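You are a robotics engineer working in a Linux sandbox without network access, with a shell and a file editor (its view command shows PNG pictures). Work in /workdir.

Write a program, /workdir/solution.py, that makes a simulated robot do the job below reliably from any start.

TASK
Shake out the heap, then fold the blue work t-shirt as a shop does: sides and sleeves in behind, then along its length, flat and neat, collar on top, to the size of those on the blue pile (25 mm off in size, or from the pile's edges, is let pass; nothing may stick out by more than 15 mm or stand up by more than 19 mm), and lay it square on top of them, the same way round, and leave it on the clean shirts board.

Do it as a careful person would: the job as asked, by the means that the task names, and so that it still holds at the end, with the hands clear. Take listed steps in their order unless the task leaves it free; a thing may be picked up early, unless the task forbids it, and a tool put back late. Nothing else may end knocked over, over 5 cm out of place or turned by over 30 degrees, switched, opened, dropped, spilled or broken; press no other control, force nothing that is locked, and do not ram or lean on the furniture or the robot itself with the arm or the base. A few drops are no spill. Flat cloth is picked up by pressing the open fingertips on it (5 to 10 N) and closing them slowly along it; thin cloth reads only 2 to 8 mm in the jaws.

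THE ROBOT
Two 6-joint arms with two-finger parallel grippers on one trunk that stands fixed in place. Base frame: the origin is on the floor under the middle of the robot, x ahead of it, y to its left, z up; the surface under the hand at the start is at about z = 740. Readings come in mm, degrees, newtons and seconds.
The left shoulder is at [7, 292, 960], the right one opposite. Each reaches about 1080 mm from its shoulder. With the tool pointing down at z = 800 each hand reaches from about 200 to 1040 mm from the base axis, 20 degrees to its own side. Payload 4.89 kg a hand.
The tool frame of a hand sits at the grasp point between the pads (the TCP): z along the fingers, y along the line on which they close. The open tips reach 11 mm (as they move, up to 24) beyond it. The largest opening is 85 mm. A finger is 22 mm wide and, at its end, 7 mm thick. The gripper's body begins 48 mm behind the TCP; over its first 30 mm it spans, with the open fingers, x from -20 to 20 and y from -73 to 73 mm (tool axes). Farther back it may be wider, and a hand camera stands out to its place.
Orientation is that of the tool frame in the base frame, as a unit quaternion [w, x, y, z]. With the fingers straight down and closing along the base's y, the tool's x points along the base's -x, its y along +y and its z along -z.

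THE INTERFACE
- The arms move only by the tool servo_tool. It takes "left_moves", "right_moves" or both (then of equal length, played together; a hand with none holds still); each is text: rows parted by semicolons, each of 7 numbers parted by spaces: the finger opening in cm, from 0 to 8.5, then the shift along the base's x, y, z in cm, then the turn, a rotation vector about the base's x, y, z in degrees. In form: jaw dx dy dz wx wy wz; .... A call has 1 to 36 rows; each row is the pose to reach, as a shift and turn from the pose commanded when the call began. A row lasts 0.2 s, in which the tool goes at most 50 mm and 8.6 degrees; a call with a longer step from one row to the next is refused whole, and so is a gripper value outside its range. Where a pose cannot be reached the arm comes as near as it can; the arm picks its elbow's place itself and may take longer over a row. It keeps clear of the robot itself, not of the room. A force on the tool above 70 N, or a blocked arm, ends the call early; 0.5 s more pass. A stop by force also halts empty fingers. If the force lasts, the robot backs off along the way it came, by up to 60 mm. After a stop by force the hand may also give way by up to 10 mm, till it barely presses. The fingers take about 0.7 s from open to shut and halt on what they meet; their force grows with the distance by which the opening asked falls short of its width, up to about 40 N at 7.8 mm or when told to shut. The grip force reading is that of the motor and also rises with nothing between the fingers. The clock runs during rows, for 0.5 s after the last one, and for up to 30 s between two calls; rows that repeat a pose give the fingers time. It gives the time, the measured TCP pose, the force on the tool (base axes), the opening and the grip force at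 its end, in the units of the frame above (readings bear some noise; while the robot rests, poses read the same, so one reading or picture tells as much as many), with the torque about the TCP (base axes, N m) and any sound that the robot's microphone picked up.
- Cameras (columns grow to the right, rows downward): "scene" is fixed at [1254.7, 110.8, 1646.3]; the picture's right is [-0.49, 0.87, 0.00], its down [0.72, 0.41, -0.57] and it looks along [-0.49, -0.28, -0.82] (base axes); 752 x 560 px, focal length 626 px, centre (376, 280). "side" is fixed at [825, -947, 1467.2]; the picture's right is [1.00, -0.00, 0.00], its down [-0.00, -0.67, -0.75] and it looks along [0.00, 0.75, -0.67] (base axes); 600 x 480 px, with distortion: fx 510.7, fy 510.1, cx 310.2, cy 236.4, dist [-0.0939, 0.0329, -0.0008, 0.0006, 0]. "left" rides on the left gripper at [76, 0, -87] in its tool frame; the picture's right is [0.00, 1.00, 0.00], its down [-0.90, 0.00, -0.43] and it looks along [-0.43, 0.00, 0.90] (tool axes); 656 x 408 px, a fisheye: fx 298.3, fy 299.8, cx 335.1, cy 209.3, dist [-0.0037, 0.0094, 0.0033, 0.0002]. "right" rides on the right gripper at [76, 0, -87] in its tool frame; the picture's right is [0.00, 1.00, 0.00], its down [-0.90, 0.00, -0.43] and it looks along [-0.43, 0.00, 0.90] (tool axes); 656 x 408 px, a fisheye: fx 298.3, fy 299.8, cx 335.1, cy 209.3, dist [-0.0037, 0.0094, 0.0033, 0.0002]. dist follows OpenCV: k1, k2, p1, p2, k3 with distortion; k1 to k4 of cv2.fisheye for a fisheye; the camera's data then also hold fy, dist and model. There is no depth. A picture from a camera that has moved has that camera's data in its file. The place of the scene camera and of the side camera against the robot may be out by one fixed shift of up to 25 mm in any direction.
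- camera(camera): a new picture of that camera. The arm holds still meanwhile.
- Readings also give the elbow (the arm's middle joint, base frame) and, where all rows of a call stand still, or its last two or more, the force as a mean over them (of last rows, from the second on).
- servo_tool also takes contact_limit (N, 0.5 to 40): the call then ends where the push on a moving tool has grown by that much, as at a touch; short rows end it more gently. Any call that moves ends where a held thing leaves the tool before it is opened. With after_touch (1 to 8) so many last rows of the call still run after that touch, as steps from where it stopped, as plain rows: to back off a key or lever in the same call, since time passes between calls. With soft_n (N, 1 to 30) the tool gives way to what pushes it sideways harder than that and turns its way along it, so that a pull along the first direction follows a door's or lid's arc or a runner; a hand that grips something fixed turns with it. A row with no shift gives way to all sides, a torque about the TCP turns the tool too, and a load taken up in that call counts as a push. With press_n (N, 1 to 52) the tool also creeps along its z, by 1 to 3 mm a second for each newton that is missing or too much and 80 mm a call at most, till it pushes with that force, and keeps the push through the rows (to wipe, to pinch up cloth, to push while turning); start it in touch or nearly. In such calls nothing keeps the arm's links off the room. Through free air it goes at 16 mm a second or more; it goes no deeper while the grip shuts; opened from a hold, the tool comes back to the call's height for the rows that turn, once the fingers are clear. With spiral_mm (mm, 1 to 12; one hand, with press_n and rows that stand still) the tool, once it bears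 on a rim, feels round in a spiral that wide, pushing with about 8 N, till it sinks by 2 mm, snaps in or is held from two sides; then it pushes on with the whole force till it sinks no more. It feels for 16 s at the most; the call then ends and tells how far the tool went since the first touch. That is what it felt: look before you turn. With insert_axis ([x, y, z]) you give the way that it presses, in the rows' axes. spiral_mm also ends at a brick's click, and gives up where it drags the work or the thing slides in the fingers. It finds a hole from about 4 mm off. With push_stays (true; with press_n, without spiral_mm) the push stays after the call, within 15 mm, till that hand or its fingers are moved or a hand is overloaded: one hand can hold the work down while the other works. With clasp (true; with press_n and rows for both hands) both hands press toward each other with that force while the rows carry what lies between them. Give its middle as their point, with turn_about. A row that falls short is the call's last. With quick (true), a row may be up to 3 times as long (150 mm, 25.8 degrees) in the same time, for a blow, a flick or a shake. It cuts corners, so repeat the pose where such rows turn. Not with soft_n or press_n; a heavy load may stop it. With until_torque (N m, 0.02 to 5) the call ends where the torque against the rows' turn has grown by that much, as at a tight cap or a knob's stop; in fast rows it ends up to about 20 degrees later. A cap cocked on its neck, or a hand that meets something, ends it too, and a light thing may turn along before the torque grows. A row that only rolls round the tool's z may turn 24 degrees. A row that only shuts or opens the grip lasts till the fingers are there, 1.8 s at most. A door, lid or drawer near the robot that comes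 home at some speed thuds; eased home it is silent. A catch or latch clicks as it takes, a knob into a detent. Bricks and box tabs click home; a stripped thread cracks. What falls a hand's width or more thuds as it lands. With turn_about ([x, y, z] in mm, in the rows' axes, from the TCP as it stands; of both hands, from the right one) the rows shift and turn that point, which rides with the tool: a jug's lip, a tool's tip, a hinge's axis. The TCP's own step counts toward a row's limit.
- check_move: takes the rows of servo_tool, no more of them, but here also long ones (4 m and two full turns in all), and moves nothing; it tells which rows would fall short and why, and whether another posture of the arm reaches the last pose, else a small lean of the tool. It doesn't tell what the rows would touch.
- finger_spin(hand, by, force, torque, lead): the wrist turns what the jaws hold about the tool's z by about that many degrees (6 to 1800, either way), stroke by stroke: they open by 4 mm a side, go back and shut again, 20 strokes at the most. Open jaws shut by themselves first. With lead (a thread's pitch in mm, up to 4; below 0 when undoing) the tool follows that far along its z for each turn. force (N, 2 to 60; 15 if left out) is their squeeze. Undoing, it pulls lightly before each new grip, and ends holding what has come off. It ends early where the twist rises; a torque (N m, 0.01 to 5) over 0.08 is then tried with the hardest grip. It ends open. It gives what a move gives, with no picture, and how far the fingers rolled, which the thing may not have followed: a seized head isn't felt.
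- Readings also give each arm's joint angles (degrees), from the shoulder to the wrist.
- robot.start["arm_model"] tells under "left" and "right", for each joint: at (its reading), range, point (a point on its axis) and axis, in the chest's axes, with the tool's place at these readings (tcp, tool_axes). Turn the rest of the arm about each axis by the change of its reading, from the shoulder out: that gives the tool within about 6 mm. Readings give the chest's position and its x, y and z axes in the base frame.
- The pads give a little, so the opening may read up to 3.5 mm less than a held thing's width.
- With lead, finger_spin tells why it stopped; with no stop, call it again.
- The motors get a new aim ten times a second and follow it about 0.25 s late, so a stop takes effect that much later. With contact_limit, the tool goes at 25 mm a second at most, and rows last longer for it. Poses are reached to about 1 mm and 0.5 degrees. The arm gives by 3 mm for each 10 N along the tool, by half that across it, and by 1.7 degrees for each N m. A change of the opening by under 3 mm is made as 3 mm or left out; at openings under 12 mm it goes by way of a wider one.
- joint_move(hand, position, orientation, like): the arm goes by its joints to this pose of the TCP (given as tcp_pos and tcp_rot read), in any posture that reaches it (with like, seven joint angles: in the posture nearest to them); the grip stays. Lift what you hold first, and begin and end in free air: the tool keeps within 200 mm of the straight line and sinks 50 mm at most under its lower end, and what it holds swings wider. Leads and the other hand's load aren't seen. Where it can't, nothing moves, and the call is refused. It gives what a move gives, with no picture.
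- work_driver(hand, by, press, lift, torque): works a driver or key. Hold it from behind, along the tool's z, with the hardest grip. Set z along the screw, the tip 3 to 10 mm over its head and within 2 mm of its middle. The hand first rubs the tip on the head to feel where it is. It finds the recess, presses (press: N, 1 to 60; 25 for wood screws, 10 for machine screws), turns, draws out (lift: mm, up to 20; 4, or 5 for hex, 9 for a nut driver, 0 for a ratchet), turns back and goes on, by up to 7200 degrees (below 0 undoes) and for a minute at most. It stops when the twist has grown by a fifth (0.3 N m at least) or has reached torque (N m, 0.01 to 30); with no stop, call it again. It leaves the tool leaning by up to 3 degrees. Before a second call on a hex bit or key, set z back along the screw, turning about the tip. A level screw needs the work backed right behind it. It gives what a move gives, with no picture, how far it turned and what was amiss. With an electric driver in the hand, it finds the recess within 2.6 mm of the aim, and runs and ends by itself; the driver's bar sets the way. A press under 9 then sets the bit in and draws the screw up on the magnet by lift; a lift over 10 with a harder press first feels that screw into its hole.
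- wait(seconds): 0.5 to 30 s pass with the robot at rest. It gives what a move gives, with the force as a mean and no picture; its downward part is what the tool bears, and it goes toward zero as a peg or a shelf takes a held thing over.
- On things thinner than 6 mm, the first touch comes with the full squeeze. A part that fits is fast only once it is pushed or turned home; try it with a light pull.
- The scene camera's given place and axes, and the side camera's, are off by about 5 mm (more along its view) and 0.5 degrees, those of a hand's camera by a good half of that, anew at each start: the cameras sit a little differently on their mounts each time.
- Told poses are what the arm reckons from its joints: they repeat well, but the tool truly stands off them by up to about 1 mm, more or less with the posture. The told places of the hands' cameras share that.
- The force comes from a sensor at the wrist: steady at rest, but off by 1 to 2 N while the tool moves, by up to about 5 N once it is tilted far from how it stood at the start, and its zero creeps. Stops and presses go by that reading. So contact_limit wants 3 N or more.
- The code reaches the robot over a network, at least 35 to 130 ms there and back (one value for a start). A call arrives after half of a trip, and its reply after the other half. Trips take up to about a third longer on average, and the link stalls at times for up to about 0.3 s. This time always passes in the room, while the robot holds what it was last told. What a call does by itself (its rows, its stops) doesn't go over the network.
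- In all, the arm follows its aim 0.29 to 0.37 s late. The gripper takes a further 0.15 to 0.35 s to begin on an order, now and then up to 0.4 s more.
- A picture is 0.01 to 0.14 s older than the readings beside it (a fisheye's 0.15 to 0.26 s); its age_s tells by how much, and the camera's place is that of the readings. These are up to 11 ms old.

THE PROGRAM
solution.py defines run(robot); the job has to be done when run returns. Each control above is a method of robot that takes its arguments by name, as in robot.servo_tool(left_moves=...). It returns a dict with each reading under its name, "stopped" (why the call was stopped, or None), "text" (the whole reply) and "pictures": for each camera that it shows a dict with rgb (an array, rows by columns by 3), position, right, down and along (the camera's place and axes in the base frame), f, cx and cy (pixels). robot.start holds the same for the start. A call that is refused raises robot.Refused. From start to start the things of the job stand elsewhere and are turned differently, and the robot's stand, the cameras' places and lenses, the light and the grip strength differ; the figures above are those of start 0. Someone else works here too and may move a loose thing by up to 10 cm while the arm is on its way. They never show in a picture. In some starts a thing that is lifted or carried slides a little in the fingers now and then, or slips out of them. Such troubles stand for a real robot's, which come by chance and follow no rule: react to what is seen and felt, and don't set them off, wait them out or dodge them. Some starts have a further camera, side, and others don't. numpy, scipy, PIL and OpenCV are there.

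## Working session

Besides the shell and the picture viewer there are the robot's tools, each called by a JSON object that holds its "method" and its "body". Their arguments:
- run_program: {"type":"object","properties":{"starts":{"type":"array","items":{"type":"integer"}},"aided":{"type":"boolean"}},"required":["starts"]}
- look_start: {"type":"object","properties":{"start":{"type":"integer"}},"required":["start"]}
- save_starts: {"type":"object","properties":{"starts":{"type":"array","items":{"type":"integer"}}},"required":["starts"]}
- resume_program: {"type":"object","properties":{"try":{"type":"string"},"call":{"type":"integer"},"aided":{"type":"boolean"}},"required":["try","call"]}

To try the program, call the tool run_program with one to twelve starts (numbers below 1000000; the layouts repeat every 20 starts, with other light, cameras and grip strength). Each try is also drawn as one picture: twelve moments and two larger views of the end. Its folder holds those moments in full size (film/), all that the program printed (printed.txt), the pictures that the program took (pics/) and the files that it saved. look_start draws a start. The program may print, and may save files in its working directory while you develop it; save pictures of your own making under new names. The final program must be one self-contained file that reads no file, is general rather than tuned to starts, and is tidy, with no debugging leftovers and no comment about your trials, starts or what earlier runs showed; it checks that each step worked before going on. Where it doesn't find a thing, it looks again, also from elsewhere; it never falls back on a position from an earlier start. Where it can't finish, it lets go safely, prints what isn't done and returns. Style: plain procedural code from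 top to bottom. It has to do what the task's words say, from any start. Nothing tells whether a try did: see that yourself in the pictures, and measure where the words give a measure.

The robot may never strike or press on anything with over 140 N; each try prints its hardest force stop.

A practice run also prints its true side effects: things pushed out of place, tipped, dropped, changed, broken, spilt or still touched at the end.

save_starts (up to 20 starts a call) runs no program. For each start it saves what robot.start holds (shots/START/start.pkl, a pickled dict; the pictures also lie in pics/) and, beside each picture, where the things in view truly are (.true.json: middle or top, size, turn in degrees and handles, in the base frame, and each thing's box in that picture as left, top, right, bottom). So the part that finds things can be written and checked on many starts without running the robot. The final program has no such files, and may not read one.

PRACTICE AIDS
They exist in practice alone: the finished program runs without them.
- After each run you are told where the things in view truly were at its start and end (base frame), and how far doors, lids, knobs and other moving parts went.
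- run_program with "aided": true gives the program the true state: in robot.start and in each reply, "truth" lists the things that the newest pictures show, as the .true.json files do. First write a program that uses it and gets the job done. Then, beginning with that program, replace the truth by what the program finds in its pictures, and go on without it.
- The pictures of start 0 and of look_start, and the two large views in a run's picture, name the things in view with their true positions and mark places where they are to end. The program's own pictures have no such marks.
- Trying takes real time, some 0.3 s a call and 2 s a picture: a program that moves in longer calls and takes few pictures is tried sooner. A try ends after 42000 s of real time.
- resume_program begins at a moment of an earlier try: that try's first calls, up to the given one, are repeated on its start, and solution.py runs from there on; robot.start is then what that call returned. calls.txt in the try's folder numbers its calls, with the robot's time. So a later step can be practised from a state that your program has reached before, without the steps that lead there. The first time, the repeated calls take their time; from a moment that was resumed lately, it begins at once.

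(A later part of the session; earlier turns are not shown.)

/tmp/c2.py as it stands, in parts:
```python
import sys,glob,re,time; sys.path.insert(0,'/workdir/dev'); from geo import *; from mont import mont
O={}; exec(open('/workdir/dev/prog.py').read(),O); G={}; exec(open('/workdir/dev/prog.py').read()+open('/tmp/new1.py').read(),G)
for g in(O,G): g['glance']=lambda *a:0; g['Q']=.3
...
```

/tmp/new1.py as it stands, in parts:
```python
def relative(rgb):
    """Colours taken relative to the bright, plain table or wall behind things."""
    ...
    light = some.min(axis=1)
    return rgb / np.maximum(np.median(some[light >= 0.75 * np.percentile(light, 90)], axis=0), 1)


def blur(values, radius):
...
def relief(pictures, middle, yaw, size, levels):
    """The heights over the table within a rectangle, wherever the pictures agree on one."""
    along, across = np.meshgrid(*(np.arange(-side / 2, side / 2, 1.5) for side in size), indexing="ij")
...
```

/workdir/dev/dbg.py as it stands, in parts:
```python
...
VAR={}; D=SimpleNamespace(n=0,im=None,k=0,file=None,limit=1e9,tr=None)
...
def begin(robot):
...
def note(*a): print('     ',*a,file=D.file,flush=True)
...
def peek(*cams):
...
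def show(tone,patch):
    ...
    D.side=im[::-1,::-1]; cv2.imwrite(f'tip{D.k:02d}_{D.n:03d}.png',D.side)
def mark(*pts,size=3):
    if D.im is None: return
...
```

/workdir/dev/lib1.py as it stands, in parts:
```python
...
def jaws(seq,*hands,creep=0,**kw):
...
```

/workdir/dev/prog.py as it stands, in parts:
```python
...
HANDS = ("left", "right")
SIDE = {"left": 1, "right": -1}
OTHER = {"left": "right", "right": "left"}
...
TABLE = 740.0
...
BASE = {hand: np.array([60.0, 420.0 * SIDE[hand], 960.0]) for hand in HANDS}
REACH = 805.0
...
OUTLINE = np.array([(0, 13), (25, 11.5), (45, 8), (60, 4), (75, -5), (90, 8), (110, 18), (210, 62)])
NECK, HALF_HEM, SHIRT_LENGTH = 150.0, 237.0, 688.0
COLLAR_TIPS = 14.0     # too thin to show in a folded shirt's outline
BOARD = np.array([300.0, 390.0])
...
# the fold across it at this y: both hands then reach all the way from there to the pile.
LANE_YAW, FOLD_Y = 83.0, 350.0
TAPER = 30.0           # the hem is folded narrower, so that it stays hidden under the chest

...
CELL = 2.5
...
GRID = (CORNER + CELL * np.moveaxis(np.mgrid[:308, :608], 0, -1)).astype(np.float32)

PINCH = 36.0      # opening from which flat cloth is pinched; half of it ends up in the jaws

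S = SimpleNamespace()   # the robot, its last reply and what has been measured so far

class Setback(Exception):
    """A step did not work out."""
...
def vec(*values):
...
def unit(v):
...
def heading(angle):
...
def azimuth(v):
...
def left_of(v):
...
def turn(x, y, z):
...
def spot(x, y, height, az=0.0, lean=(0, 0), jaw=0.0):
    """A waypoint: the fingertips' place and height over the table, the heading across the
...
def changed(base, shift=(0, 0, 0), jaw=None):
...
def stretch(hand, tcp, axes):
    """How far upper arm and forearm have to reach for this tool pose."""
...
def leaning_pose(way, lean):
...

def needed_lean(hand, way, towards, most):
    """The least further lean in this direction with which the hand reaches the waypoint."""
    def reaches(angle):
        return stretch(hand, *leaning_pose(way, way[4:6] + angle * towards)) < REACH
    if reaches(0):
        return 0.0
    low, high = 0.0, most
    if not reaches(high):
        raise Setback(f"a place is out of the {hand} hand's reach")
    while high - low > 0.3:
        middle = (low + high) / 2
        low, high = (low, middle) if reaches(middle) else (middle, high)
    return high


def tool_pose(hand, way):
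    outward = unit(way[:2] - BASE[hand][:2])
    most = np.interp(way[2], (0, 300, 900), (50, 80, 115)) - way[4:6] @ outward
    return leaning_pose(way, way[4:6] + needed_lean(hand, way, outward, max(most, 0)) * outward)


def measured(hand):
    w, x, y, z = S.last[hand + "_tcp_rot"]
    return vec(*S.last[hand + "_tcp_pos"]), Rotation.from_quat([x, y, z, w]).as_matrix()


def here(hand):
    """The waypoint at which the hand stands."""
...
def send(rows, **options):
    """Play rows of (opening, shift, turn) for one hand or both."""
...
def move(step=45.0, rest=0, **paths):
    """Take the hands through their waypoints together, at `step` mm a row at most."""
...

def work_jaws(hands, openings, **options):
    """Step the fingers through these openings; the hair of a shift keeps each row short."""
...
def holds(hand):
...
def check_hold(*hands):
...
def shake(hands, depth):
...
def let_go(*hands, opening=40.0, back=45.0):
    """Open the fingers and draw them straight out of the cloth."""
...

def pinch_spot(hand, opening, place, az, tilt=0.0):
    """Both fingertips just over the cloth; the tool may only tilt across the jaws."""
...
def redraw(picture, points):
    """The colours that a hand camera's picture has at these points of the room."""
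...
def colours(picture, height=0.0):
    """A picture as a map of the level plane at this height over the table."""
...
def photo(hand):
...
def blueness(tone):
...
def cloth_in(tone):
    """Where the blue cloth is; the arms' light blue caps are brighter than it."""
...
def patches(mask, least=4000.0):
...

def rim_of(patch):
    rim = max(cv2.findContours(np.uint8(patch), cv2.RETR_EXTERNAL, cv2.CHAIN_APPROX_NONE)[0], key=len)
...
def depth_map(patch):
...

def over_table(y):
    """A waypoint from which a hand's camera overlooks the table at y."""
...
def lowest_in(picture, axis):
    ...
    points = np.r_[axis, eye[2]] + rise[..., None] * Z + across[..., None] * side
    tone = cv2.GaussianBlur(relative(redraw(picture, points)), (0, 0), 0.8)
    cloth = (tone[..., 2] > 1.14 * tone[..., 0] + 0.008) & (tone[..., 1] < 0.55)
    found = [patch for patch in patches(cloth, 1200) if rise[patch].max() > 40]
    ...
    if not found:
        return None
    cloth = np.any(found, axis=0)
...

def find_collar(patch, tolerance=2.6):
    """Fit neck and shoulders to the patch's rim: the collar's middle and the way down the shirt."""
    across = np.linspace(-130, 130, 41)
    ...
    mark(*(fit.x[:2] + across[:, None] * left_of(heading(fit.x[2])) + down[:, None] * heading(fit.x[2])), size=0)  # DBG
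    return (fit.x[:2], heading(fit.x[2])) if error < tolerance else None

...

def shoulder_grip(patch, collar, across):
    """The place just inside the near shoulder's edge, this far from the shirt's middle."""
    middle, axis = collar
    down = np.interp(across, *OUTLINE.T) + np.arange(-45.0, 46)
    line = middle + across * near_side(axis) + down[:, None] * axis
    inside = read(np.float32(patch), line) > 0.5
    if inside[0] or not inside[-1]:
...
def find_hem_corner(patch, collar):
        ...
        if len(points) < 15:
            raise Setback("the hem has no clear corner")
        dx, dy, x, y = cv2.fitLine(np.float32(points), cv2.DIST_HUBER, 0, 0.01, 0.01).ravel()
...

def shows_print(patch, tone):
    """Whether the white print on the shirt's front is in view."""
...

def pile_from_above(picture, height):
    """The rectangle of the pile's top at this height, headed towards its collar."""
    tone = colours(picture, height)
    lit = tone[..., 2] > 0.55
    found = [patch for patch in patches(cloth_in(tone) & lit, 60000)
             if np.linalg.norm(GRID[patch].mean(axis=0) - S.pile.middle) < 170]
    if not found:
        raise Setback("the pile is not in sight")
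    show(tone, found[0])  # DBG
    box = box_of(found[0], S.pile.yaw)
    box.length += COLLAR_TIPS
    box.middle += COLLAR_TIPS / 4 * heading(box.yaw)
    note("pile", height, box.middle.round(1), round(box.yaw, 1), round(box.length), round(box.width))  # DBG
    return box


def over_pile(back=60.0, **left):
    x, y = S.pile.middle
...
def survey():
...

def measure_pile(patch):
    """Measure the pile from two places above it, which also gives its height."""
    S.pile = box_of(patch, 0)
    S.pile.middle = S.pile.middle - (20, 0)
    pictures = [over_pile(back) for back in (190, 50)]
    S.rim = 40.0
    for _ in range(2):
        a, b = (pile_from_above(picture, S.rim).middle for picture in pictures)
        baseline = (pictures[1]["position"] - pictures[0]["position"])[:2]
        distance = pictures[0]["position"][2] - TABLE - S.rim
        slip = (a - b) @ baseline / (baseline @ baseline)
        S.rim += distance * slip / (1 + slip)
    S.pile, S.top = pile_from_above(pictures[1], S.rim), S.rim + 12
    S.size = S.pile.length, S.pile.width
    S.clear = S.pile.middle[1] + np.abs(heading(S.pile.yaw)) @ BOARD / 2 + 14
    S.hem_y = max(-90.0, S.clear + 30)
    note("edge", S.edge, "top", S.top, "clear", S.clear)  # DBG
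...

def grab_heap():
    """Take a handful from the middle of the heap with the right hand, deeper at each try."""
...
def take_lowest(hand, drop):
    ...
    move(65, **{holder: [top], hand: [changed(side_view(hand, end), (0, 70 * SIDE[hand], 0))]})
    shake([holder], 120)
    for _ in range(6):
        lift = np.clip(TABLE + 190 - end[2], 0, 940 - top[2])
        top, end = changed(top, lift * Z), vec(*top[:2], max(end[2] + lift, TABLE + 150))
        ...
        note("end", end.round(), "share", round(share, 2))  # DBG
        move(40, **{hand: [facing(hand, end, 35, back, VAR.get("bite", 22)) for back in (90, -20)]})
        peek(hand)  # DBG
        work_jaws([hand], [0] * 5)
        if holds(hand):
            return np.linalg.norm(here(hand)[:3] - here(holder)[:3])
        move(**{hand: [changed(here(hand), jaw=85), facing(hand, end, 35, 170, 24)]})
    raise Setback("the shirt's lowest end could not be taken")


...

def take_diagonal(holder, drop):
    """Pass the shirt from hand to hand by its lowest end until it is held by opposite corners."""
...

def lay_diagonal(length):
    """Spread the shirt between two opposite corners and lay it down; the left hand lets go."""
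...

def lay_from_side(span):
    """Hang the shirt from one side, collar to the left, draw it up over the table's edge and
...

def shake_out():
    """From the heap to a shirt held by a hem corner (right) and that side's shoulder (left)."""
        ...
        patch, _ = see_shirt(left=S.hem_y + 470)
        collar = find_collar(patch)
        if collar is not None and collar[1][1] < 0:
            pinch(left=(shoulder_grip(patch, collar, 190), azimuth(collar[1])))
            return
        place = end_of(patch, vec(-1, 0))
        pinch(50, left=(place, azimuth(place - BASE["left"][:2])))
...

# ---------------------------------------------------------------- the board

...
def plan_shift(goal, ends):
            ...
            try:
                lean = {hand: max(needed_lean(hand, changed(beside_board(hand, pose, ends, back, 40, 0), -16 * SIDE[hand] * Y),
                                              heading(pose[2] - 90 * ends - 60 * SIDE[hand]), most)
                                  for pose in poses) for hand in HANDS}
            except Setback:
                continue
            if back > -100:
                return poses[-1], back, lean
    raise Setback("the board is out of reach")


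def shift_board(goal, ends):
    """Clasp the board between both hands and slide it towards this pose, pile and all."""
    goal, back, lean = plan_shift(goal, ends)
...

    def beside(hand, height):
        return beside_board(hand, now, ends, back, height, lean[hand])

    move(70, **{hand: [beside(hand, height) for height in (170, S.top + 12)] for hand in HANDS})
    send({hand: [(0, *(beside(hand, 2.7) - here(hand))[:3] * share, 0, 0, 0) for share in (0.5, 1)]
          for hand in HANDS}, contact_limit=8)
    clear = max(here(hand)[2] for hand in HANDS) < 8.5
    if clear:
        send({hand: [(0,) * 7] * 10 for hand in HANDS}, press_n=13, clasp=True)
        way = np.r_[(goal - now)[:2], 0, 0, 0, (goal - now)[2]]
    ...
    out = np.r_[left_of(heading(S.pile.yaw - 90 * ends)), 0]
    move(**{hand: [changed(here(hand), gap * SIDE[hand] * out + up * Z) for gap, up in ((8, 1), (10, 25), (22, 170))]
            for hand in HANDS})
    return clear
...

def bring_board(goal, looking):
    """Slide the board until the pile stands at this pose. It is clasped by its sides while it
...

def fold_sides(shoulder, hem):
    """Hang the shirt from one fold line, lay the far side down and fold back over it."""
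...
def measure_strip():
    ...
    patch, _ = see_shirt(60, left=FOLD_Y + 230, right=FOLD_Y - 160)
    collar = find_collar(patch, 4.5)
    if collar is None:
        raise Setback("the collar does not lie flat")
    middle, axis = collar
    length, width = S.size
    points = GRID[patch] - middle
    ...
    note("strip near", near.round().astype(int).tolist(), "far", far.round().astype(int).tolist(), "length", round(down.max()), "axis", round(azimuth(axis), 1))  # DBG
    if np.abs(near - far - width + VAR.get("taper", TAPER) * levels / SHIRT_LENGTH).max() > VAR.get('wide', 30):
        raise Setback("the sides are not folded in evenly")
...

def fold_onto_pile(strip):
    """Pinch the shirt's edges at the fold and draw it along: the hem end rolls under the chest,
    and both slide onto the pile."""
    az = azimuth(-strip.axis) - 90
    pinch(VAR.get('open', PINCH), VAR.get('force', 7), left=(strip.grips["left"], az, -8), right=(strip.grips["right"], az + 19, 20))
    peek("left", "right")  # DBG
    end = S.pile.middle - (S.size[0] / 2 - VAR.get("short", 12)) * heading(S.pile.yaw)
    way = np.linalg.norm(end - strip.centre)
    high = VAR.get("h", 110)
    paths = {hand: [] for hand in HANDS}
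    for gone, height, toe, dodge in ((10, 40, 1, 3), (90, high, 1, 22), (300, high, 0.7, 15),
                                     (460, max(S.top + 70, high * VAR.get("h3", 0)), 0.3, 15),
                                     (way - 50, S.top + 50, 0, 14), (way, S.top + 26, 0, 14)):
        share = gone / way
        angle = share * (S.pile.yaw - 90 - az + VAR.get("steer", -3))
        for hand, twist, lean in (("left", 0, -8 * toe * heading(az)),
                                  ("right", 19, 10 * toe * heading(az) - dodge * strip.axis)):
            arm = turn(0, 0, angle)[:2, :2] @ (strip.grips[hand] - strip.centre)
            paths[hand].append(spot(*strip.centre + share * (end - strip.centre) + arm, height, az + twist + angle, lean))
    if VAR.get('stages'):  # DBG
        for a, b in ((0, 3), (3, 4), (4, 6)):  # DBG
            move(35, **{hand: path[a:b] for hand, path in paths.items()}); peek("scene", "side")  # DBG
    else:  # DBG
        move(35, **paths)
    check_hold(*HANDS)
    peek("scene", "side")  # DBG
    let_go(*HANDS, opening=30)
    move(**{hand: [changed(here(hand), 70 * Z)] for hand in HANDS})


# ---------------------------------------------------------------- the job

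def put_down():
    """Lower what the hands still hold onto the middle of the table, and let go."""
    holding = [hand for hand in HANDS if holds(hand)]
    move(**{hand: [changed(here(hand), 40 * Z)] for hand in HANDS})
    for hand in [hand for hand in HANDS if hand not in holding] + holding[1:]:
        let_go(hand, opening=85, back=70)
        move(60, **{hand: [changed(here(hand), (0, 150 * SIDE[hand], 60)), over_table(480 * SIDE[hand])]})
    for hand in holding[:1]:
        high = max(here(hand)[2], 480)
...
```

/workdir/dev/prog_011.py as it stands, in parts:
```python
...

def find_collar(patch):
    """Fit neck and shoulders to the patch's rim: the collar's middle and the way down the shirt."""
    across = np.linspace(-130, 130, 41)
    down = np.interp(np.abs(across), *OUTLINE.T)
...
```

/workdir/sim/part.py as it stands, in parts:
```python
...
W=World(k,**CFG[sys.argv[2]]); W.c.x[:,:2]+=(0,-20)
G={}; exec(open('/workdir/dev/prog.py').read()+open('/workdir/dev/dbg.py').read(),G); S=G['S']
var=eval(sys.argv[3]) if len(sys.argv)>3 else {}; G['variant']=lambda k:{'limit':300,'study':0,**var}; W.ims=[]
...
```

View /workdir/v/b.png

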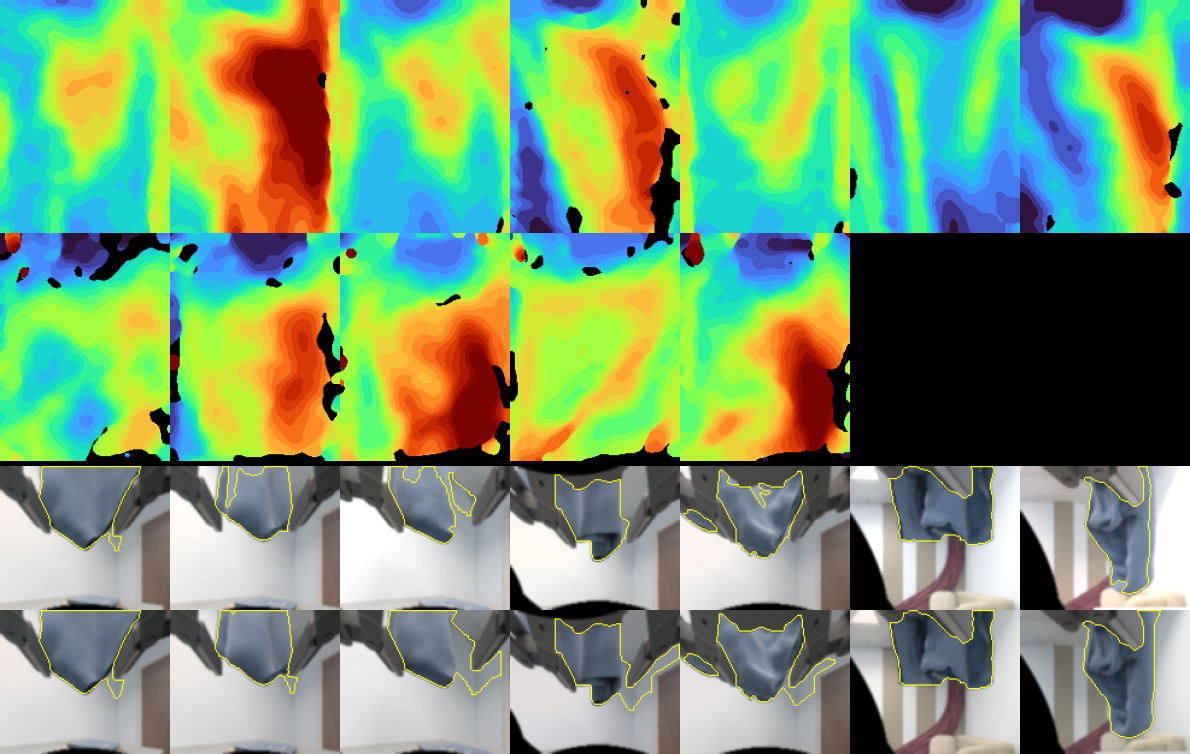

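```bash
cd /workdir; cat > /tmp/edit1.py <<'E'
import re
s=open('/workdir/dev/prog_013.py').read()
def rep(a,b,n=1):
    global s
    assert s.count(a)>=1,a
    s=s.replace(a,b) if n==0 else s.replace(a,b,n)
def func(name,new):
    """replace a whole top-level function"""
    global s
    m=re.search(r'^def '+name+r'\(.*?(?=^def |^# -----|\Z)',s,re.S|re.M); assert m,name
    s=s[:m.start()]+(new.strip('\n')+'\n\n\n' if new else '')+s[m.end():]
rep('''LANE_YAW, FOLD_Y = 83.0, 350.0
''','''LANE_YAW, FOLD_Y = 82.0, 355.0
''')
rep('''PINCH = 36.0      # opening from which flat cloth is pinched; half of it ends up in the jaws
''','''PINCH = 36.0      # opening from which flat cloth is pinched; half of it ends up in the jaws
PATIENCE = 520.0  # seconds after which the shirt is not spread out anew
''')
func('needed_lean','''
def needed_lean(hand, way, towards, most):
    """The least further lean in this direction with which the hand reaches the waypoint."""
    def reaches(angle):
        return stretch(hand, *leaning_pose(way, way[4:6] + angle * towards)) < REACH
    if reaches(0):
        return 0.0
    low, high = 0.0, most
    if not reaches(high):
        return None
    while high - low > 0.3:
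        middle = (low + high) / 2
        low, high = (low, middle) if reaches(middle) else (middle, high)
    return high
''')
func('tool_pose','''
def tool_pose(hand, way):
    """The pose for a waypoint: a far one is reached by leaning outward, or nearly reached."""
    outward = unit(way[:2] - BASE[hand][:2])
    most = max(np.interp(way[2], (0, 300, 900), (50, 80, 115)) - way[4:6] @ outward, 0)
    for short in range(0, 30, 2):
        near = changed(way, np.r_[-short * outward, 0])
        lean = needed_lean(hand, near, outward, most)
        if lean is not None:
            return leaning_pose(near, way[4:6] + lean * outward)
    raise Setback(f"a place is out of the {hand} hand's reach")
''')
func('work_jaws','''
def work_jaws(openings, **options):
    """Step each hand's fingers through its openings; the hair of a shift keeps each row short."""
    send({hand: [(opening, *0.6 * (k % 2 - 0.5) * measured(hand)[1][:, 0], 0, 0, 0)
                 for k, opening in enumerate(openings[hand])] for hand in openings}, **options)
''')
func('pinch_spot','''
def pinch_spot(hand, place, az, opening=PINCH, tilt=0.0, level=0.0):
    """Both fingertips just over cloth at this level; the tool may only tilt across the jaws."""
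    across = heading(az) * np.sign(heading(az) @ (place - BASE[hand][:2]))
    way = spot(*place, level + 4 - 0.0011 * opening ** 2, az, tilt * across, opening)
    lean = needed_lean(hand, changed(way, 20 * Z), across, 36 - tilt)
    if lean is None:
        raise Setback(f"the cloth is out of the {hand} hand's reach")
    tilt += lean
    return spot(*place, way[2] + 11 * abs(np.sin(np.radians(tilt))), az, tilt * across, opening)
''')
func('pinch','''
def pinch(**grips):
    """Pinch flat cloth; each grip begins with a place and the heading of the ridge."""
    down = {hand: pinch_spot(hand, *grip) for hand, grip in grips.items()}
    move(70, **{hand: [changed(way, up * Z) for up in (80, 30, 8, 0)] for hand, way in down.items()})
    for _ in range(2):
        shares = np.r_[1, np.linspace(1, 0, 1 + round(max(way[6] for way in down.values()) / 6))]
        work_jaws({hand: way[6] * shares for hand, way in down.items()}, press_n=VAR.get("force", 7))
        send({hand: [(0, 0, 0, 0.7 * k, 0, 0, 0) for k in range(1, 6)] for hand in down})
        down = {hand: way for hand, way in down.items() if not holds(hand)}
        if not down:
            return
        move(**{hand: [changed(way, 15 * Z, jaw=0), changed(way, 16 * Z), changed(way, 17 * Z),
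                       changed(way, 18 * Z), way] for hand, way in down.items()})
    raise Setback("the fingers did not catch the cloth")
''')
new=open('/tmp/new1.py').read().replace('> Q,','> 0.35,').replace('0.75 * np.percentile','0.6 * np.percentile')
rel,rest=new.split('\n\n\n',1); blur,rest=rest.split('\n\n\n',1)
func('relative',blur+'\n\n\n'+rel)
rep('def over_table(y):',rest.strip('\n').replace('''    """The heights over the table within a rectangle, wherever the pictures agree on one."""''','''    """Points on the surface within a rectangle: at each, the level at which the pictures agree."""''').replace('''    return np.where(np.max(agreement, axis=0) > 0.35, heights, np.nan)''','''    sure = np.max(agreement, axis=0) > 0.35
    chart(np.where(sure, heights, np.nan))  # DBG
    if sure.mean() < 0.3:
        raise Setback("the pictures do not show the cloth's height")
    return plane[sure], heights[sure]''')+'''


def close_views(hand, middle, yaw, level):
    """Four pictures from just above a folded shirt."""
    ahead = -SIDE[hand] * heading(yaw)
    pictures = []
    for along, across in ((15, -55), (15, 55), (-125, 55), (-125, -55)):
        place = middle + along * ahead + across * left_of(ahead)
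        move(75, rest=2, **{hand: [spot(*place, level + 220, azimuth(ahead), jaw=85)]})
        pictures.append(photo(hand))
    return pictures


def over_table(y):''')
rep('''def rim_of(patch):''','''def area(mask):
    return np.count_nonzero(mask) * CELL ** 2


def rim_of(patch):''')
rep('''tone = cv2.GaussianBlur(relative(redraw(picture, points)), (0, 0), 0.8)
    cloth = (tone[..., 2] > 1.14 * tone[..., 0] + 0.008) & (tone[..., 1] < 0.55)''','''tone = blur(relative(redraw(picture, points)), 0.8)
    cloth = (tone[..., 2] > 1.14 * tone[..., 0] + 0.008) & (tone[..., 0] < 0.4)''')
rep('''def find_collar(patch, tolerance=2.6):
    """Fit neck and shoulders to the patch's rim: the collar's middle and the way down the shirt."""''','''def find_collar(patch):
    """Fit neck and shoulders to the patch's rim: the collar's middle, the way down the shirt,
    and the mean distance by which the rim differs."""''')
rep('''    return (fit.x[:2], heading(fit.x[2])) if error < tolerance else None''','''    return SimpleNamespace(middle=fit.x[:2], axis=heading(fit.x[2]), error=error)''')
func('shoulder_grip','''
def shoulder_grip(patch, collar, widest):
    """A grip just inside the near shoulder's edge, at most this far from the shirt's middle."""
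    side = near_side(collar.axis)
    for across in np.arange(widest, 85, -10):
        down = np.interp(across, *OUTLINE.T) + np.arange(-45.0, 46)
        line = collar.middle + across * side + down[:, None] * collar.axis
        inside = read(np.float32(patch), np.vstack([line, line[-1] + 22 * side])) > 0.5
        place = line[inside[:-1].argmax()] + 18 * collar.axis
        if not inside[0] and inside[-2:].all() and place[0] > S.edge + 22:
            mark(place)  # DBG
            return place, azimuth(collar.axis)
    return None
''')
rep('''    middle, axis = collar
    rim = rim_of(patch)
    corner = rim[(rim @ (axis + near_side(axis))).argmax()]
''','''    middle, axis = collar.middle, collar.axis
    rim = rim_of(patch)
    corner = rim[(rim @ (axis + near_side(axis))).argmax()]
    if not 0.85 < np.linalg.norm(corner - middle) / SHIRT_LENGTH < 1.18:
        return None
''')
rep('''            raise Setback("the hem has no clear corner")''','''            return None''')
rep('''        raise Setback("the hem has no clear corner")''','''        return None''')
func('shows_print','''
def print_on(patch, tone):
    """The middle of the white print on the shirt's front, if it is in view."""
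    white = (depth_map(patch) > 15) & (blueness(tone) < 0.1) & (tone[..., 0] > 0.9)
    return GRID[white].mean(axis=0) if area(white) > 400 else None


def lies_under(hand, place, az):
    """Whether cloth has stayed on the table at the place from which the hand has lifted some."""
    along, across = np.mgrid[-8:15:2, -5:26:2]
    points = place + along[..., None] * heading(az) - across[..., None] * left_of(heading(az))
    picture = photo(hand)
    tone = redraw({**picture, "rgb": relative(np.float32(picture["rgb"]))},
                  np.dstack([points, np.full(along.shape, TABLE)]))
    note("under", (blueness(tone) > 0.135).mean().round(2), np.percentile(blueness(tone), [10, 30, 50, 90]).round(2))  # DBG
    return np.mean(blueness(tone) > 0.135) > 0.8
''')
func('pile_from_above','''
def pile_from_above(picture, height):
    """The rectangle of the pile's top at this height, headed towards its collar, and its print."""
    tone = colours(picture, height)
    lit = tone[..., 2] > 0.55
    found = [patch for patch in patches(cloth_in(tone) & lit, 60000)
             if np.linalg.norm(GRID[patch].mean(axis=0) - S.pile.middle) < 170]
    if not found:
        raise Setback("the pile is not in sight")
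    show(tone, found[0])  # DBG
    box = box_of(found[0], S.pile.yaw)
    box.length += COLLAR_TIPS
    box.middle += COLLAR_TIPS / 4 * heading(box.yaw)
    box.rim, box.print = rim_of(found[0]), print_on(found[0], tone)
    note("pile", round(height), box.middle.round(1), round(box.yaw, 1), round(box.length), round(box.width), box.print)  # DBG
    return box
''')
func('measure_pile','''
def measure_pile(patch):
    """Measure the pile from two places above it, which also gives its height."""
    S.pile = box_of(patch, 0)
    S.pile.middle = S.pile.middle - (20, 0)
    pictures = [over_pile(back) for back in (190, 50)]
    S.pile = pile_from_above(pictures[1], 35)
    top, table = (np.median(relief(pictures, S.pile.middle + shift, 0, (200, 120), np.arange(-20.0, 120, 2))[1])
                  for shift in ((0, 0), (-40, 270)))
    S.rim, S.top = top - 7, top - np.clip(table, -10, 10) + 9
    S.pile = pile_from_above(pictures[1], S.rim)
    S.size = S.pile.length, S.pile.width
    S.clear = S.pile.middle[1] + np.abs(heading(S.pile.yaw)) @ BOARD / 2 + 14
    S.hem_y = max(-90.0, S.clear + 30)
    note("edge", S.edge, "top", S.top, "table", table, "clear", S.clear)  # DBG
''')
func('grab_heap','''
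def radial(hand, place):
    return azimuth(place - BASE[hand][:2])


def grab_heap(patch):
    """Take a handful from the middle of the heap, deeper at each try; returns the hand."""
    depth = blur(depth_map(patch), 8)
    inner = GRID[depth > 0.6 * depth.max()]
    place = inner[(np.linalg.norm(inner - GRID[patch].mean(axis=0), axis=1)
                   + 2 * np.maximum(inner[:, 0] - S.edge - 350, 0)).argmin()]
    hand = "right" if np.linalg.norm(place - BASE["right"][:2]) < 990 else "left"
    place = place + 0.07 * (measured(hand)[0][:2] - (110, 0) - place)
    mark(place)  # DBG
    aside = {OTHER[hand]: [over_table(-500 * SIDE[hand])]}
    for height in (75, 45):
        move(70, **aside, **{hand: [spot(*place, up, radial(hand, place), jaw=40)
                                    for up in (180, height + 15, height)]})
        work_jaws({hand: [0] * 5})
        if holds(hand):
            return hand
    pinch(**{hand: (place, radial(hand, place), 50)})
    return hand


def pinch_near_end(patch):
    """Take the end that lies nearest: a sleeve with the left hand, or with the right one a corner
    of the hem, which trails less far. Returns the hand."""
    place = end_of(patch, vec(-1, 0))
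    hand = "left" if place[0] < S.edge + 117 else "right"
    if holds("right"):
        let_go("right", opening=85)
    move(75, **{hand: [over_table(place[1])], OTHER[hand]: [over_table(-560 * SIDE[hand] + 120)]})
    pinch(**{hand: (place, radial(hand, place), 50)})
    return hand
''')
rep('''    shake([holder], 120)
    for _ in range(6):''','''    shake([holder], 120)
    bite, depth = 22, 20
    for _ in range(6):''')
rep('''back, VAR.get("bite", 22)) for back in (90, -20)]})
        peek(hand)  # DBG
        work_jaws([hand], [0] * 5)''','''back, bite) for back in (90, -depth)]})
        peek(hand)  # DBG
        work_jaws({hand: [0] * 5})''')
rep('''facing(hand, end, 35, 170, 24)]})
''','''facing(hand, end, 35, 170, 24)]})
        bite, depth = bite + 10, 70 - depth
''')
func('take_diagonal','''
def shake_out(patch):
    """Pick the shirt up and pass it from hand to hand by its lowest end, until it is held by
    opposite corners. Returns the distance between them."""
    heaped = not holds("right") and area(patch) < 150000
    holder, drop = (grab_heap(patch), 470) if heaped else (pinch_near_end(patch), 740)
    move(70, **{holder: [changed(here(holder), 220 * Z)]})
    for _ in range(4):
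        length = take_lowest(OTHER[holder], drop)
        note("length", round(length))  # DBG
        if length > 570 and drop > 700:
            return length
        holder, drop = OTHER[holder], 740
        hand_over(holder, length)
    raise Setback("the shirt did not come loose")
''')
func('lay_diagonal','''
def lay_down(span):
    """Stretch the shirt between the hands, shake it, draw it up over the table's edge and lower
    it. The hands end without tension between them, or it would jump when let go."""
    def both(*points):
        return {hand: [spot(S.edge + x + lead * (hand == "right"), S.hem_y + gap * (hand == "left"),
                            height, -90 * SIDE[hand]) for x, lead, gap, height in points] for hand in HANDS}

    ways = both((0, 0, span, 590))
    apart = 0.07 * abs(here("left")[2] - here("right")[2])
    for hand in HANDS:
        first = changed(here(hand), max(90 - here(hand)[2], 0) * Z)
        ways[hand][:0] = first, changed((first + ways[hand][0]) / 2, apart * SIDE[hand] * Y)
    move(60, **ways)
    shake(HANDS, 80)
    peek("scene")  # DBG
    tension = (S.last["right_wrist_force"][1] - S.last["left_wrist_force"][1]) / 2
    slack = span - np.clip(5 * (tension - 1), 0, 70)
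    move(45, **both((-35, 0, span, 560), (-35, 0, span, 400), (220, 10, span, 220),
                    (420, 40, (span + slack) / 2, 100), (425, 42, slack, 30)))
    check_hold("right")
''')
func('lay_from_side','''
def upend():
    """Shake the shirt with the held side nearly upright, so that nothing stays draped over it."""
    move(60, left=[changed(here("left"), 200 * Z), spot(S.edge + 70, 170, 880, -45)],
         right=[changed(here("right"), 60 * Z), spot(S.edge + 70, -15, 340, 90, (0, 60))])
    shake(HANDS, 100)
    peek("scene")  # DBG
''')
i=s.index('def shake_out():'); j=s.index('# ---------------------------------------------------------------- the board')
s=s[:i]+'''def spread_further():
    """Look at the shirt and take the next step towards having it flat, front upward and with its
    collar to the left. Once it is, returns the grips at both ends of its near fold line."""
    if holds("right"):
        patch, tone = see_shirt(left=S.hem_y + 470)
    else:
        patch, tone = see_shirt(left=S.hem_y + 540, right=S.hem_y + 110)
    collar, front = find_collar(patch), print_on(patch, tone) is not None
    note("area", area(patch), "front", front, "turns", S.turns)  # DBG
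    lengthwise = collar.error < 6.5 and collar.axis[1] < -0.4 and collar.middle[1] > S.hem_y + 400
    shoulder = shoulder_grip(patch, collar, 190) if lengthwise else None
    corner = find_hem_corner(patch, collar) if shoulder and not holds("right") else None
    if corner and front and corner.flaw < 35 and collar.error < 3.2 and area(patch) > 235000:
        half = S.size[1] / 2
        hem = corner.place + (HALF_HEM - half + TAPER / 2) * corner.hem + 18 * corner.side
        return shoulder_grip(patch, collar, half + 8) or shoulder, (hem, azimuth(left_of(corner.hem)))
    S.turns += 1
    if shoulder and holds("right"):
        pinch(left=shoulder)
        if not front or VAR.get("upend"):
            upend()
        lay_down(580)
        let_go(*HANDS)
    elif corner and S.turns < 7:
        hem = np.maximum(corner.seen + 20 * (corner.hem + corner.side), (S.edge + 22, -np.inf))
        pinch(left=shoulder, right=(hem, 90))
        lay_down(np.clip(np.linalg.norm(hem - shoulder[0]) + 14, 585, 630))
        let_go(*HANDS)
    else:
        S.turns = 0
        lay_down(min(shake_out(patch) - 25, 700))
        let_go("left")
    return None


'''+s[j:]
rep('''            try:
                lean = {hand: max(needed_lean(hand, changed(beside_board(hand, pose, ends, back, 40, 0), -16 * SIDE[hand] * Y),
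                                              heading(pose[2] - 90 * ends - 60 * SIDE[hand]), most)
                                  for pose in poses) for hand in HANDS}
            except Setback:
                continue
            if back > -100:
                return poses[-1], back, lean
''','''            leans = [[needed_lean(hand, changed(beside_board(hand, pose, ends, back, 40, 0), -16 * SIDE[hand] * Y),
                                  heading(pose[2] - 90 * ends - 60 * SIDE[hand]), most)
                      for pose in poses] for hand in HANDS]
            if back > -100 and None not in leans[0] + leans[1]:
                return poses[-1], back, dict(zip(HANDS, map(max, leans)))
''')
rep('''    def beside(hand, height):
        return beside_board(hand, now, ends, back, height, lean[hand])

    move(70, **{hand: [beside(hand, height) for height in (170, S.top + 12)] for hand in HANDS})
''','''    def beside(hand, height):
        out = SIDE[hand] * left_of(heading(now[2] - 90 * ends))
        return changed(beside_board(hand, now, ends, back, height, lean[hand]), np.r_[gap * out, 0])

    move(70, **{hand: [beside(hand, height) for height in (170, S.top + 12)] for hand in HANDS})
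''')
rep('def shift_board(goal, ends):\n    """Clasp the board between both hands and slide it towards this pose, pile and all."""','def shift_board(goal, ends, gap):\n    """Clasp the board between both hands and slide it towards this pose, pile and all. The fingers\n    come down with this further gap; returns whether they got past the shirts."""')
rep('''send({hand: [(0,) * 7] * 10 for hand in HANDS}, press_n=13, clasp=True)''','''send({hand: [(0,) * 7] * (10 + gap // 3) for hand in HANDS}, press_n=13, clasp=True)''')
rep('''changed(here(hand), gap * SIDE[hand] * out + up * Z) for gap, up in ((8, 1), (10, 25), (22, 170))]
            for hand in HANDS})''','''changed(here(hand), (off + gap) * SIDE[hand] * out + up * Z)
                   for off, up in ((8, 1), (10, 25), (22, 170))] for hand in HANDS})''')
func('bring_board','''
def bring_board(goal, stacked):
    """Slide the board until the pile stands at this pose. It is clasped by its sides while it
    points away from the robot, and by its ends while it lies across. Once the shirt is stacked,
    the pile's outline no longer tells where the board is, and the hands' own way counts."""
    change = vec(S.edge + 208, -236, 60)
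    across, gap = goal[2] > change[2], 12 * stacked
    for _ in range(9):
        miss = pile_pose() - goal
        if np.linalg.norm(miss[:2]) < 13 and abs(miss[2]) < 3:
            return
        ends = S.pile.yaw > change[2] + (-5 if across else 1.5)
        if not shift_board(goal if ends == across else change, int(ends), gap):
            gap = min(gap + 15, 45)
        if not stacked:
            look_at_pile()
    raise Setback("the board did not slide into place")
''')
func('fold_sides','''
def take_fold_line(shoulder, hem):
    """Pinch the near fold line at both ends. At the hem front and back are loose: if the back
    stays on the table, it is pinched again from a wider opening. Returns that opening."""
    grips = {"left": shoulder}
    for opening in VAR.get("hem", (54, 68, 82)):
        pinch(**grips, right=(*hem, opening))
        low, grips = here("right"), {}
        move(rest=3, right=[changed(low, 70 * Z)])
        if opening > 80 or not lies_under("right", *hem):
            return opening
        move(right=[changed(low, 5 * Z)])
        let_go("right")


def fold_sides(shoulder, hem):
    """Hang the shirt from one fold line, lay the far side down and fold back over it."""
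    span = np.clip(np.linalg.norm(hem[0] - shoulder[0]) + 3, 620, 632)
    note("g span", round(np.linalg.norm(hem[0] - shoulder[0]) + 3))  # DBG
    taken = {"left": 0, "right": (take_fold_line(shoulder, hem) - PINCH) / 2}
    up, out = heading(LANE_YAW), heading(LANE_YAW - 90)
    collar = vec(S.edge + 172, FOLD_Y) + S.size[0] * up
    hang, lay = {}, {}
    for hand, down, width, spare in (("left", 54, S.size[1], 8), ("right", 54 + span, S.size[1] - TAPER, 0)):
        edge = collar - down * up - width / 2 * out
        points = [(far, height + spare - taken[hand], 0) for far, height in (
            (2 * width - 430, 300), (2 * width - 500, 530), (2 * width - 500, 504),
            (width + 33, width - 17), (width - 60, width - 60))]
        points += [(32 + taken[hand], 36, 35), (14 + taken[hand], 16, 45)]
        ways = [spot(*edge + far * out, height, LANE_YAW - 90 - 90 * SIDE[hand], lean * out)
                for far, height, lean in points]
        ways[0][1] = (ways[0][1] + here(hand)[1]) / 2
        hang[hand], lay[hand] = [changed(here(hand), (80 - here(hand)[2]) * Z)] + ways[:2], ways[2:]
    move(48, rest=5, **hang)
    check_hold(*HANDS)
    peek("scene", "side")  # DBG
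    move(35, **lay)
    check_hold(*HANDS)
    let_go(*HANDS, opening=24)
''')
rep('''    collar = find_collar(patch, 4.5)
    if collar is None:
        raise Setback("the collar does not lie flat")
    middle, axis = collar
''','''    collar = find_collar(patch)
    middle, axis = collar.middle, collar.axis
    if collar.error > 5 or axis[1] > -0.9:
        raise Setback("the collar does not lie flat")
''')
i=s.index("    if np.abs(near - far - width + VAR.get"); j=s.index('def fold_onto_pile')
s=s[:i]+'''    if np.abs(near - far - width + TAPER * levels / SHIRT_LENGTH).max() > 26:
        raise Setback("the sides are not folded in evenly")
    centre = middle + offset * side
    chest = centre + 0.58 * length * axis
    pictures = close_views("left", chest - 0.08 * length * axis, azimuth(-axis), 20)
    heights = relief(pictures, chest, azimuth(axis), (0.85 * length, width - 45), np.arange(-6.0, 70, 2))[1]
    note("strip heights", np.percentile(heights, [10, 50, 99]))  # DBG
    if np.ptp(np.percentile(heights, (10, 99))) > 23:
        raise Setback("the sides do not lie flat behind")
    fold, inset = middle + length * axis, VAR.get("inset", 22)
    grips = {"left": fold + (np.interp(length, levels, far) + inset) * side,
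             "right": fold + (np.interp(length, levels, near) - 27) * side}
    grips["right"][0] = max(grips["right"][0], S.edge + 26)
    place = centre + (down.max() + 46 + length / 2) * axis
    return SimpleNamespace(grips=grips, centre=centre + length * axis, axis=axis,
                           pile=vec(min(place[0], S.edge + 115), place[1], azimuth(-axis)))


'''+s[j:]
i=s.index('def fold_onto_pile'); s=s[:i]+'''def fold_onto_pile(strip):
    """Pinch the shirt's edges at the fold and draw it along: the hem end rolls under the chest,
    and both slide onto the pile."""
    az = azimuth(-strip.axis) - 90
    pinch(left=(strip.grips["left"], az, VAR.get("open", PINCH), -8), right=(strip.grips["right"], az + 19, VAR.get("open", PINCH), 20))
    end = S.pile.middle - (S.size[0] / 2 - VAR.get("short", 8)) * heading(S.pile.yaw) + VAR.get("shift", 6) * left_of(heading(S.pile.yaw))
    way = np.linalg.norm(end - strip.centre)
    high = VAR.get("h", 100)
    paths = {hand: [] for hand in HANDS}
    for gone, height, toe, dodge in ((10, 40, 1, 3), (90, high, 1, 22), (300, high, 0.7, 15),
                                     (460, max(S.top + 70, high * VAR.get("h3", 0)), 0.3, 15),
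                                     (way - 50, S.top + 50, 0, 14), (way, S.top + 26, 0, 14)):
        share = gone / way
        angle = share * (S.pile.yaw - 90 - az + VAR.get("steer", -1))
        for hand, twist, lean in (("left", 0, -8 * toe * heading(az)),
                                  ("right", 19, 10 * toe * heading(az) - dodge * strip.axis)):
            arm = turn(0, 0, angle)[:2, :2] @ (strip.grips[hand] - strip.centre)
            place = strip.centre + share * (end - strip.centre) + arm
            paths[hand].append(spot(*place, height, az + twist + angle, lean))
    move(35, **paths)
    check_hold(*HANDS)
    peek("scene", "side")  # DBG
    let_go(*HANDS, opening=30)
    move(60, left=[changed(here("left"), 90 * Z), over_table(400)], right=[changed(here("right"), 90 * Z)])


def pat(place, level):
    """Press the shirt down at this place, gently."""
    move(70, right=[spot(*place, level + up, S.pile.yaw - 90, jaw=VAR.get("patjaw", 30)) for up in (90, 18)])
    send({"right": [(S.jaw["right"], 0, 0, -down, 0, 0, 0) for down in (20, 42)]}, contact_limit=7)
    move(right=[changed(here("right"), 70 * Z)])


def check_stack():
    """Pat down what stands up, and measure the shirt against the pile under it."""
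    pile, ahead = S.pile, heading(S.pile.yaw)
    for pats in range(VAR.get("pats", 2), -1, -1):
        points, heights = relief(close_views("right", pile.middle, pile.yaw, S.top + 20), pile.middle - 25 * ahead,
                                 pile.yaw, (S.size[0] - 66, S.size[1] - 16), S.rim + np.arange(0.0, 90, 2))
        level, peak = np.percentile(heights, (50, 99.5))
        note("stack heights", np.percentile(heights, [10, 50, 90, 99, 99.5, 99.9]), "rim", S.rim)  # DBG
        peek("scene")  # DBG
        if peak - level < VAR.get("flat", 12) or not pats:
            break
        high = points[heights >= peak]
        pat(high[np.linalg.norm(high - np.median(high, axis=0), axis=1).argmin()], level - S.rim + S.top - 16)
    stack = pile_from_above(over_pile(), level - 8)
    beyond = np.abs((stack.rim - pile.middle) @ np.c_[ahead, left_of(ahead)]).max(axis=0) - vec(*S.size) / 2
    note("beyond", beyond.round(), "print", None if stack.print is None or pile.print is None else ((stack.print - pile.print) @ np.c_[ahead, left_of(ahead)]).round())  # DBG
    if level < S.rim + 17 or stack.print is None or (stack.print - pile.middle) @ ahead > 0:
        raise Setback("the shirt does not lie on the pile with its front up")
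    if peak - level > 21 or VAR.pop("redo", 0):
        raise Setback("the shirt does not lie flat")
    if beyond.max() > 28:
        raise Setback("the shirt does not lie square on the pile")


# ---------------------------------------------------------------- the job

def put_down():
    """Lower what the hands still hold onto the table, let go and take them out of the way."""
    holding = [hand for hand in HANDS if holds(hand)]
    for hand in [hand for hand in HANDS if hand not in holding] + holding[1:]:
        let_go(hand, opening=85, back=70)
        way = changed(here(hand), (0, 120 * SIDE[hand], max(200 - here(hand)[2], 0)))
        move(60, **{hand: [way, over_table(60 + 500 * SIDE[hand])]})
    for hand in holding[:1]:
        way = changed(here(hand), max(420 - here(hand)[2], 0) * Z)
        move(60, **{hand: [way] + [spot(S.edge + x, 230, height, -45 * SIDE[hand])
                                   for x, height in ((130, max(way[2], 600)), (250, 330), (220, 120))]})
        let_go(hand, opening=85, back=70)
        move(60, **{hand: [over_table(60 + 300 * SIDE[hand])]})


def fold_lengthwise():
    """Go on until the shirt lies front upward with its sides folded in behind."""
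    while S.last["t"] < PATIENCE:
        try:
            grips = spread_further()
            if grips:
                S.turns = 0
                fold_sides(*grips)
                return measure_strip()
        except Setback as setback:
            print(f"Another try: {setback}.")
            note("SETBACK", setback)  # DBG
            put_down()
    raise Setback("the shirt did not come to lie flat with its sides folded in")


def stack_shirt(strip):
    """Fold the shirt onto the pile. If that goes wrong and there is time, take it off again."""
    try:
        fold_onto_pile(strip)
        check_stack()
        return True
    except Setback as setback:
        if S.last["t"] > PATIENCE - 120:
            raise
        print(f"Another try: {setback}.")
        note("SETBACK", setback)  # DBG
    if here("right")[1] < S.pile.middle[1] + 100 and not any(map(holds, HANDS)):
        pinch(right=(S.pile.middle - 60 * heading(S.pile.yaw), S.pile.yaw - 90, PINCH, 0, S.top + 20))
    put_down()
    return False


def run(robot):
    S.robot, S.last = robot, robot.start
    S.jaw, S.edge, S.turns = {hand: 85.0 for hand in HANDS}, 590.0, 0
    begin(robot)  # DBG
    try:
        measure_pile(survey())
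        done = False
        while not done:
            strip = fold_lengthwise()
            VAR['real'] = VAR.get('real', 1e9) + 1500  # DBG
            look_at_pile()
            home = pile_pose()
            try:
                bring_board(strip.pile, False)
                nudge_board(24)
                done = stack_shirt(strip)
            finally:
                if any(map(holds, HANDS)):
                    put_down()
                bring_board(home, True)
        look_at_pile()  # DBG
        print("The shirt lies folded on the pile.")
    except Setback as setback:
        print(f"Not done: {setback}.")
        note("NOT DONE", setback)  # DBG
        put_down()
'''
open('/workdir/dev/prog.py','w').write(s)
d=open('/workdir/dev/dbg.py').read()
if 'def chart' not in d:
    d=d.replace('def mark(','''def chart(H):
    D.k+=1; m=np.nanmedian(H); im=cv2.applyColorMap(np.uint8(np.clip((np.nan_to_num(H)-m+20)/45,0,1)*255),cv2.COLORMAP_TURBO); im[np.isnan(H)]=0
    cv2.imwrite(f'high{D.k:02d}_{D.n:03d}.png',im[::-1,::-1])
def mark(''',1); open('/workdir/dev/dbg.py','w').write(d)
E
python3 /tmp/edit1.py && python3 -m pyflakes dev/prog.py 2>/dev/null | grep -v "undefined name '\(note\|mark\|peek\|VAR\|log\|show\|glance\|begin\|chart\)'"; wc -l dev/prog.py; sed -i 's#prog.py.).read(),O)#prog_013.py'"'"').read(),O)#; s#+open(./tmp/new1.py.).read()##' /tmp/c2.py; head -3 /tmp/c2.py | tail -2 | cut -c1-200; python3 /tmp/c2.py tips
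```

```text
1103 dev/prog.py
O={}; exec(open('/workdir/dev/prog_013.py').read(),O); G={}; exec(open('/workdir/dev/prog.py').read(),G)
for g in(O,G): g['glance']=lambda *a:0; g['Q']=.3
011_start100/pics/048_left.png [[601.0, -141.0, 961.0], [641.0, -88.0, 964.0]]
011_start109/pics/019_right.png [[617.0, 92.0, 1057.0], [650.0, 89.0, 1059.0]]
011_start112/pics/048_left.png [[595.0, -158.0, 959.0], [633.0, -100.0, 972.0]]
011_start113/pics/047_left.png [[602.0, -142.0, 938.0], [639.0, -92.0, 958.0]]
011_start113/pics/125_right.png [[698.0, 87.0, 888.0], [690.0, 87.0, 888.0]]
011_start113/pics/127_right.png [[698.0, 87.0, 888.0], [690.0, 87.0, 888.0]]
011_start113/pics/129_right.png [[700.0, 87.0, 939.0], [689.0, 88.0, 936.0]]
011_start113/pics/131_right.png [[698.0, 87.0, 936.0], [689.0, 88.0, 936.0]]
011_start118/pics/020_right.png [[668.0, 88.0, 1059.0], [722.0, 85.0, 1059.0]]
013_start220/pics/024_left.png [[640.0, -87.0, 1044.0], [653.0, -179.0, 1046.0]]
013_start221/pics/094_right.png [[768.0, 162.0, 1058.0], [761.0, 158.0, 1055.0]]
013_start226/pics/019_left.png [None, [622.0, -91.0, 1046.0]]
013_start226/pics/040_left.png [None, [673.0, -88.0, 1043.0]]
013_start226/pics/060_left.png [None, [611.0, -92.0, 1039.0]]
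013_start226/pics/081_left.png [None, [569.0, -95.0, 1041.0]]
013_start232/pics/020_left.png [[601.0, -93.0, 1033.0], [611.0, -92.0, 1045.0]]
343
```

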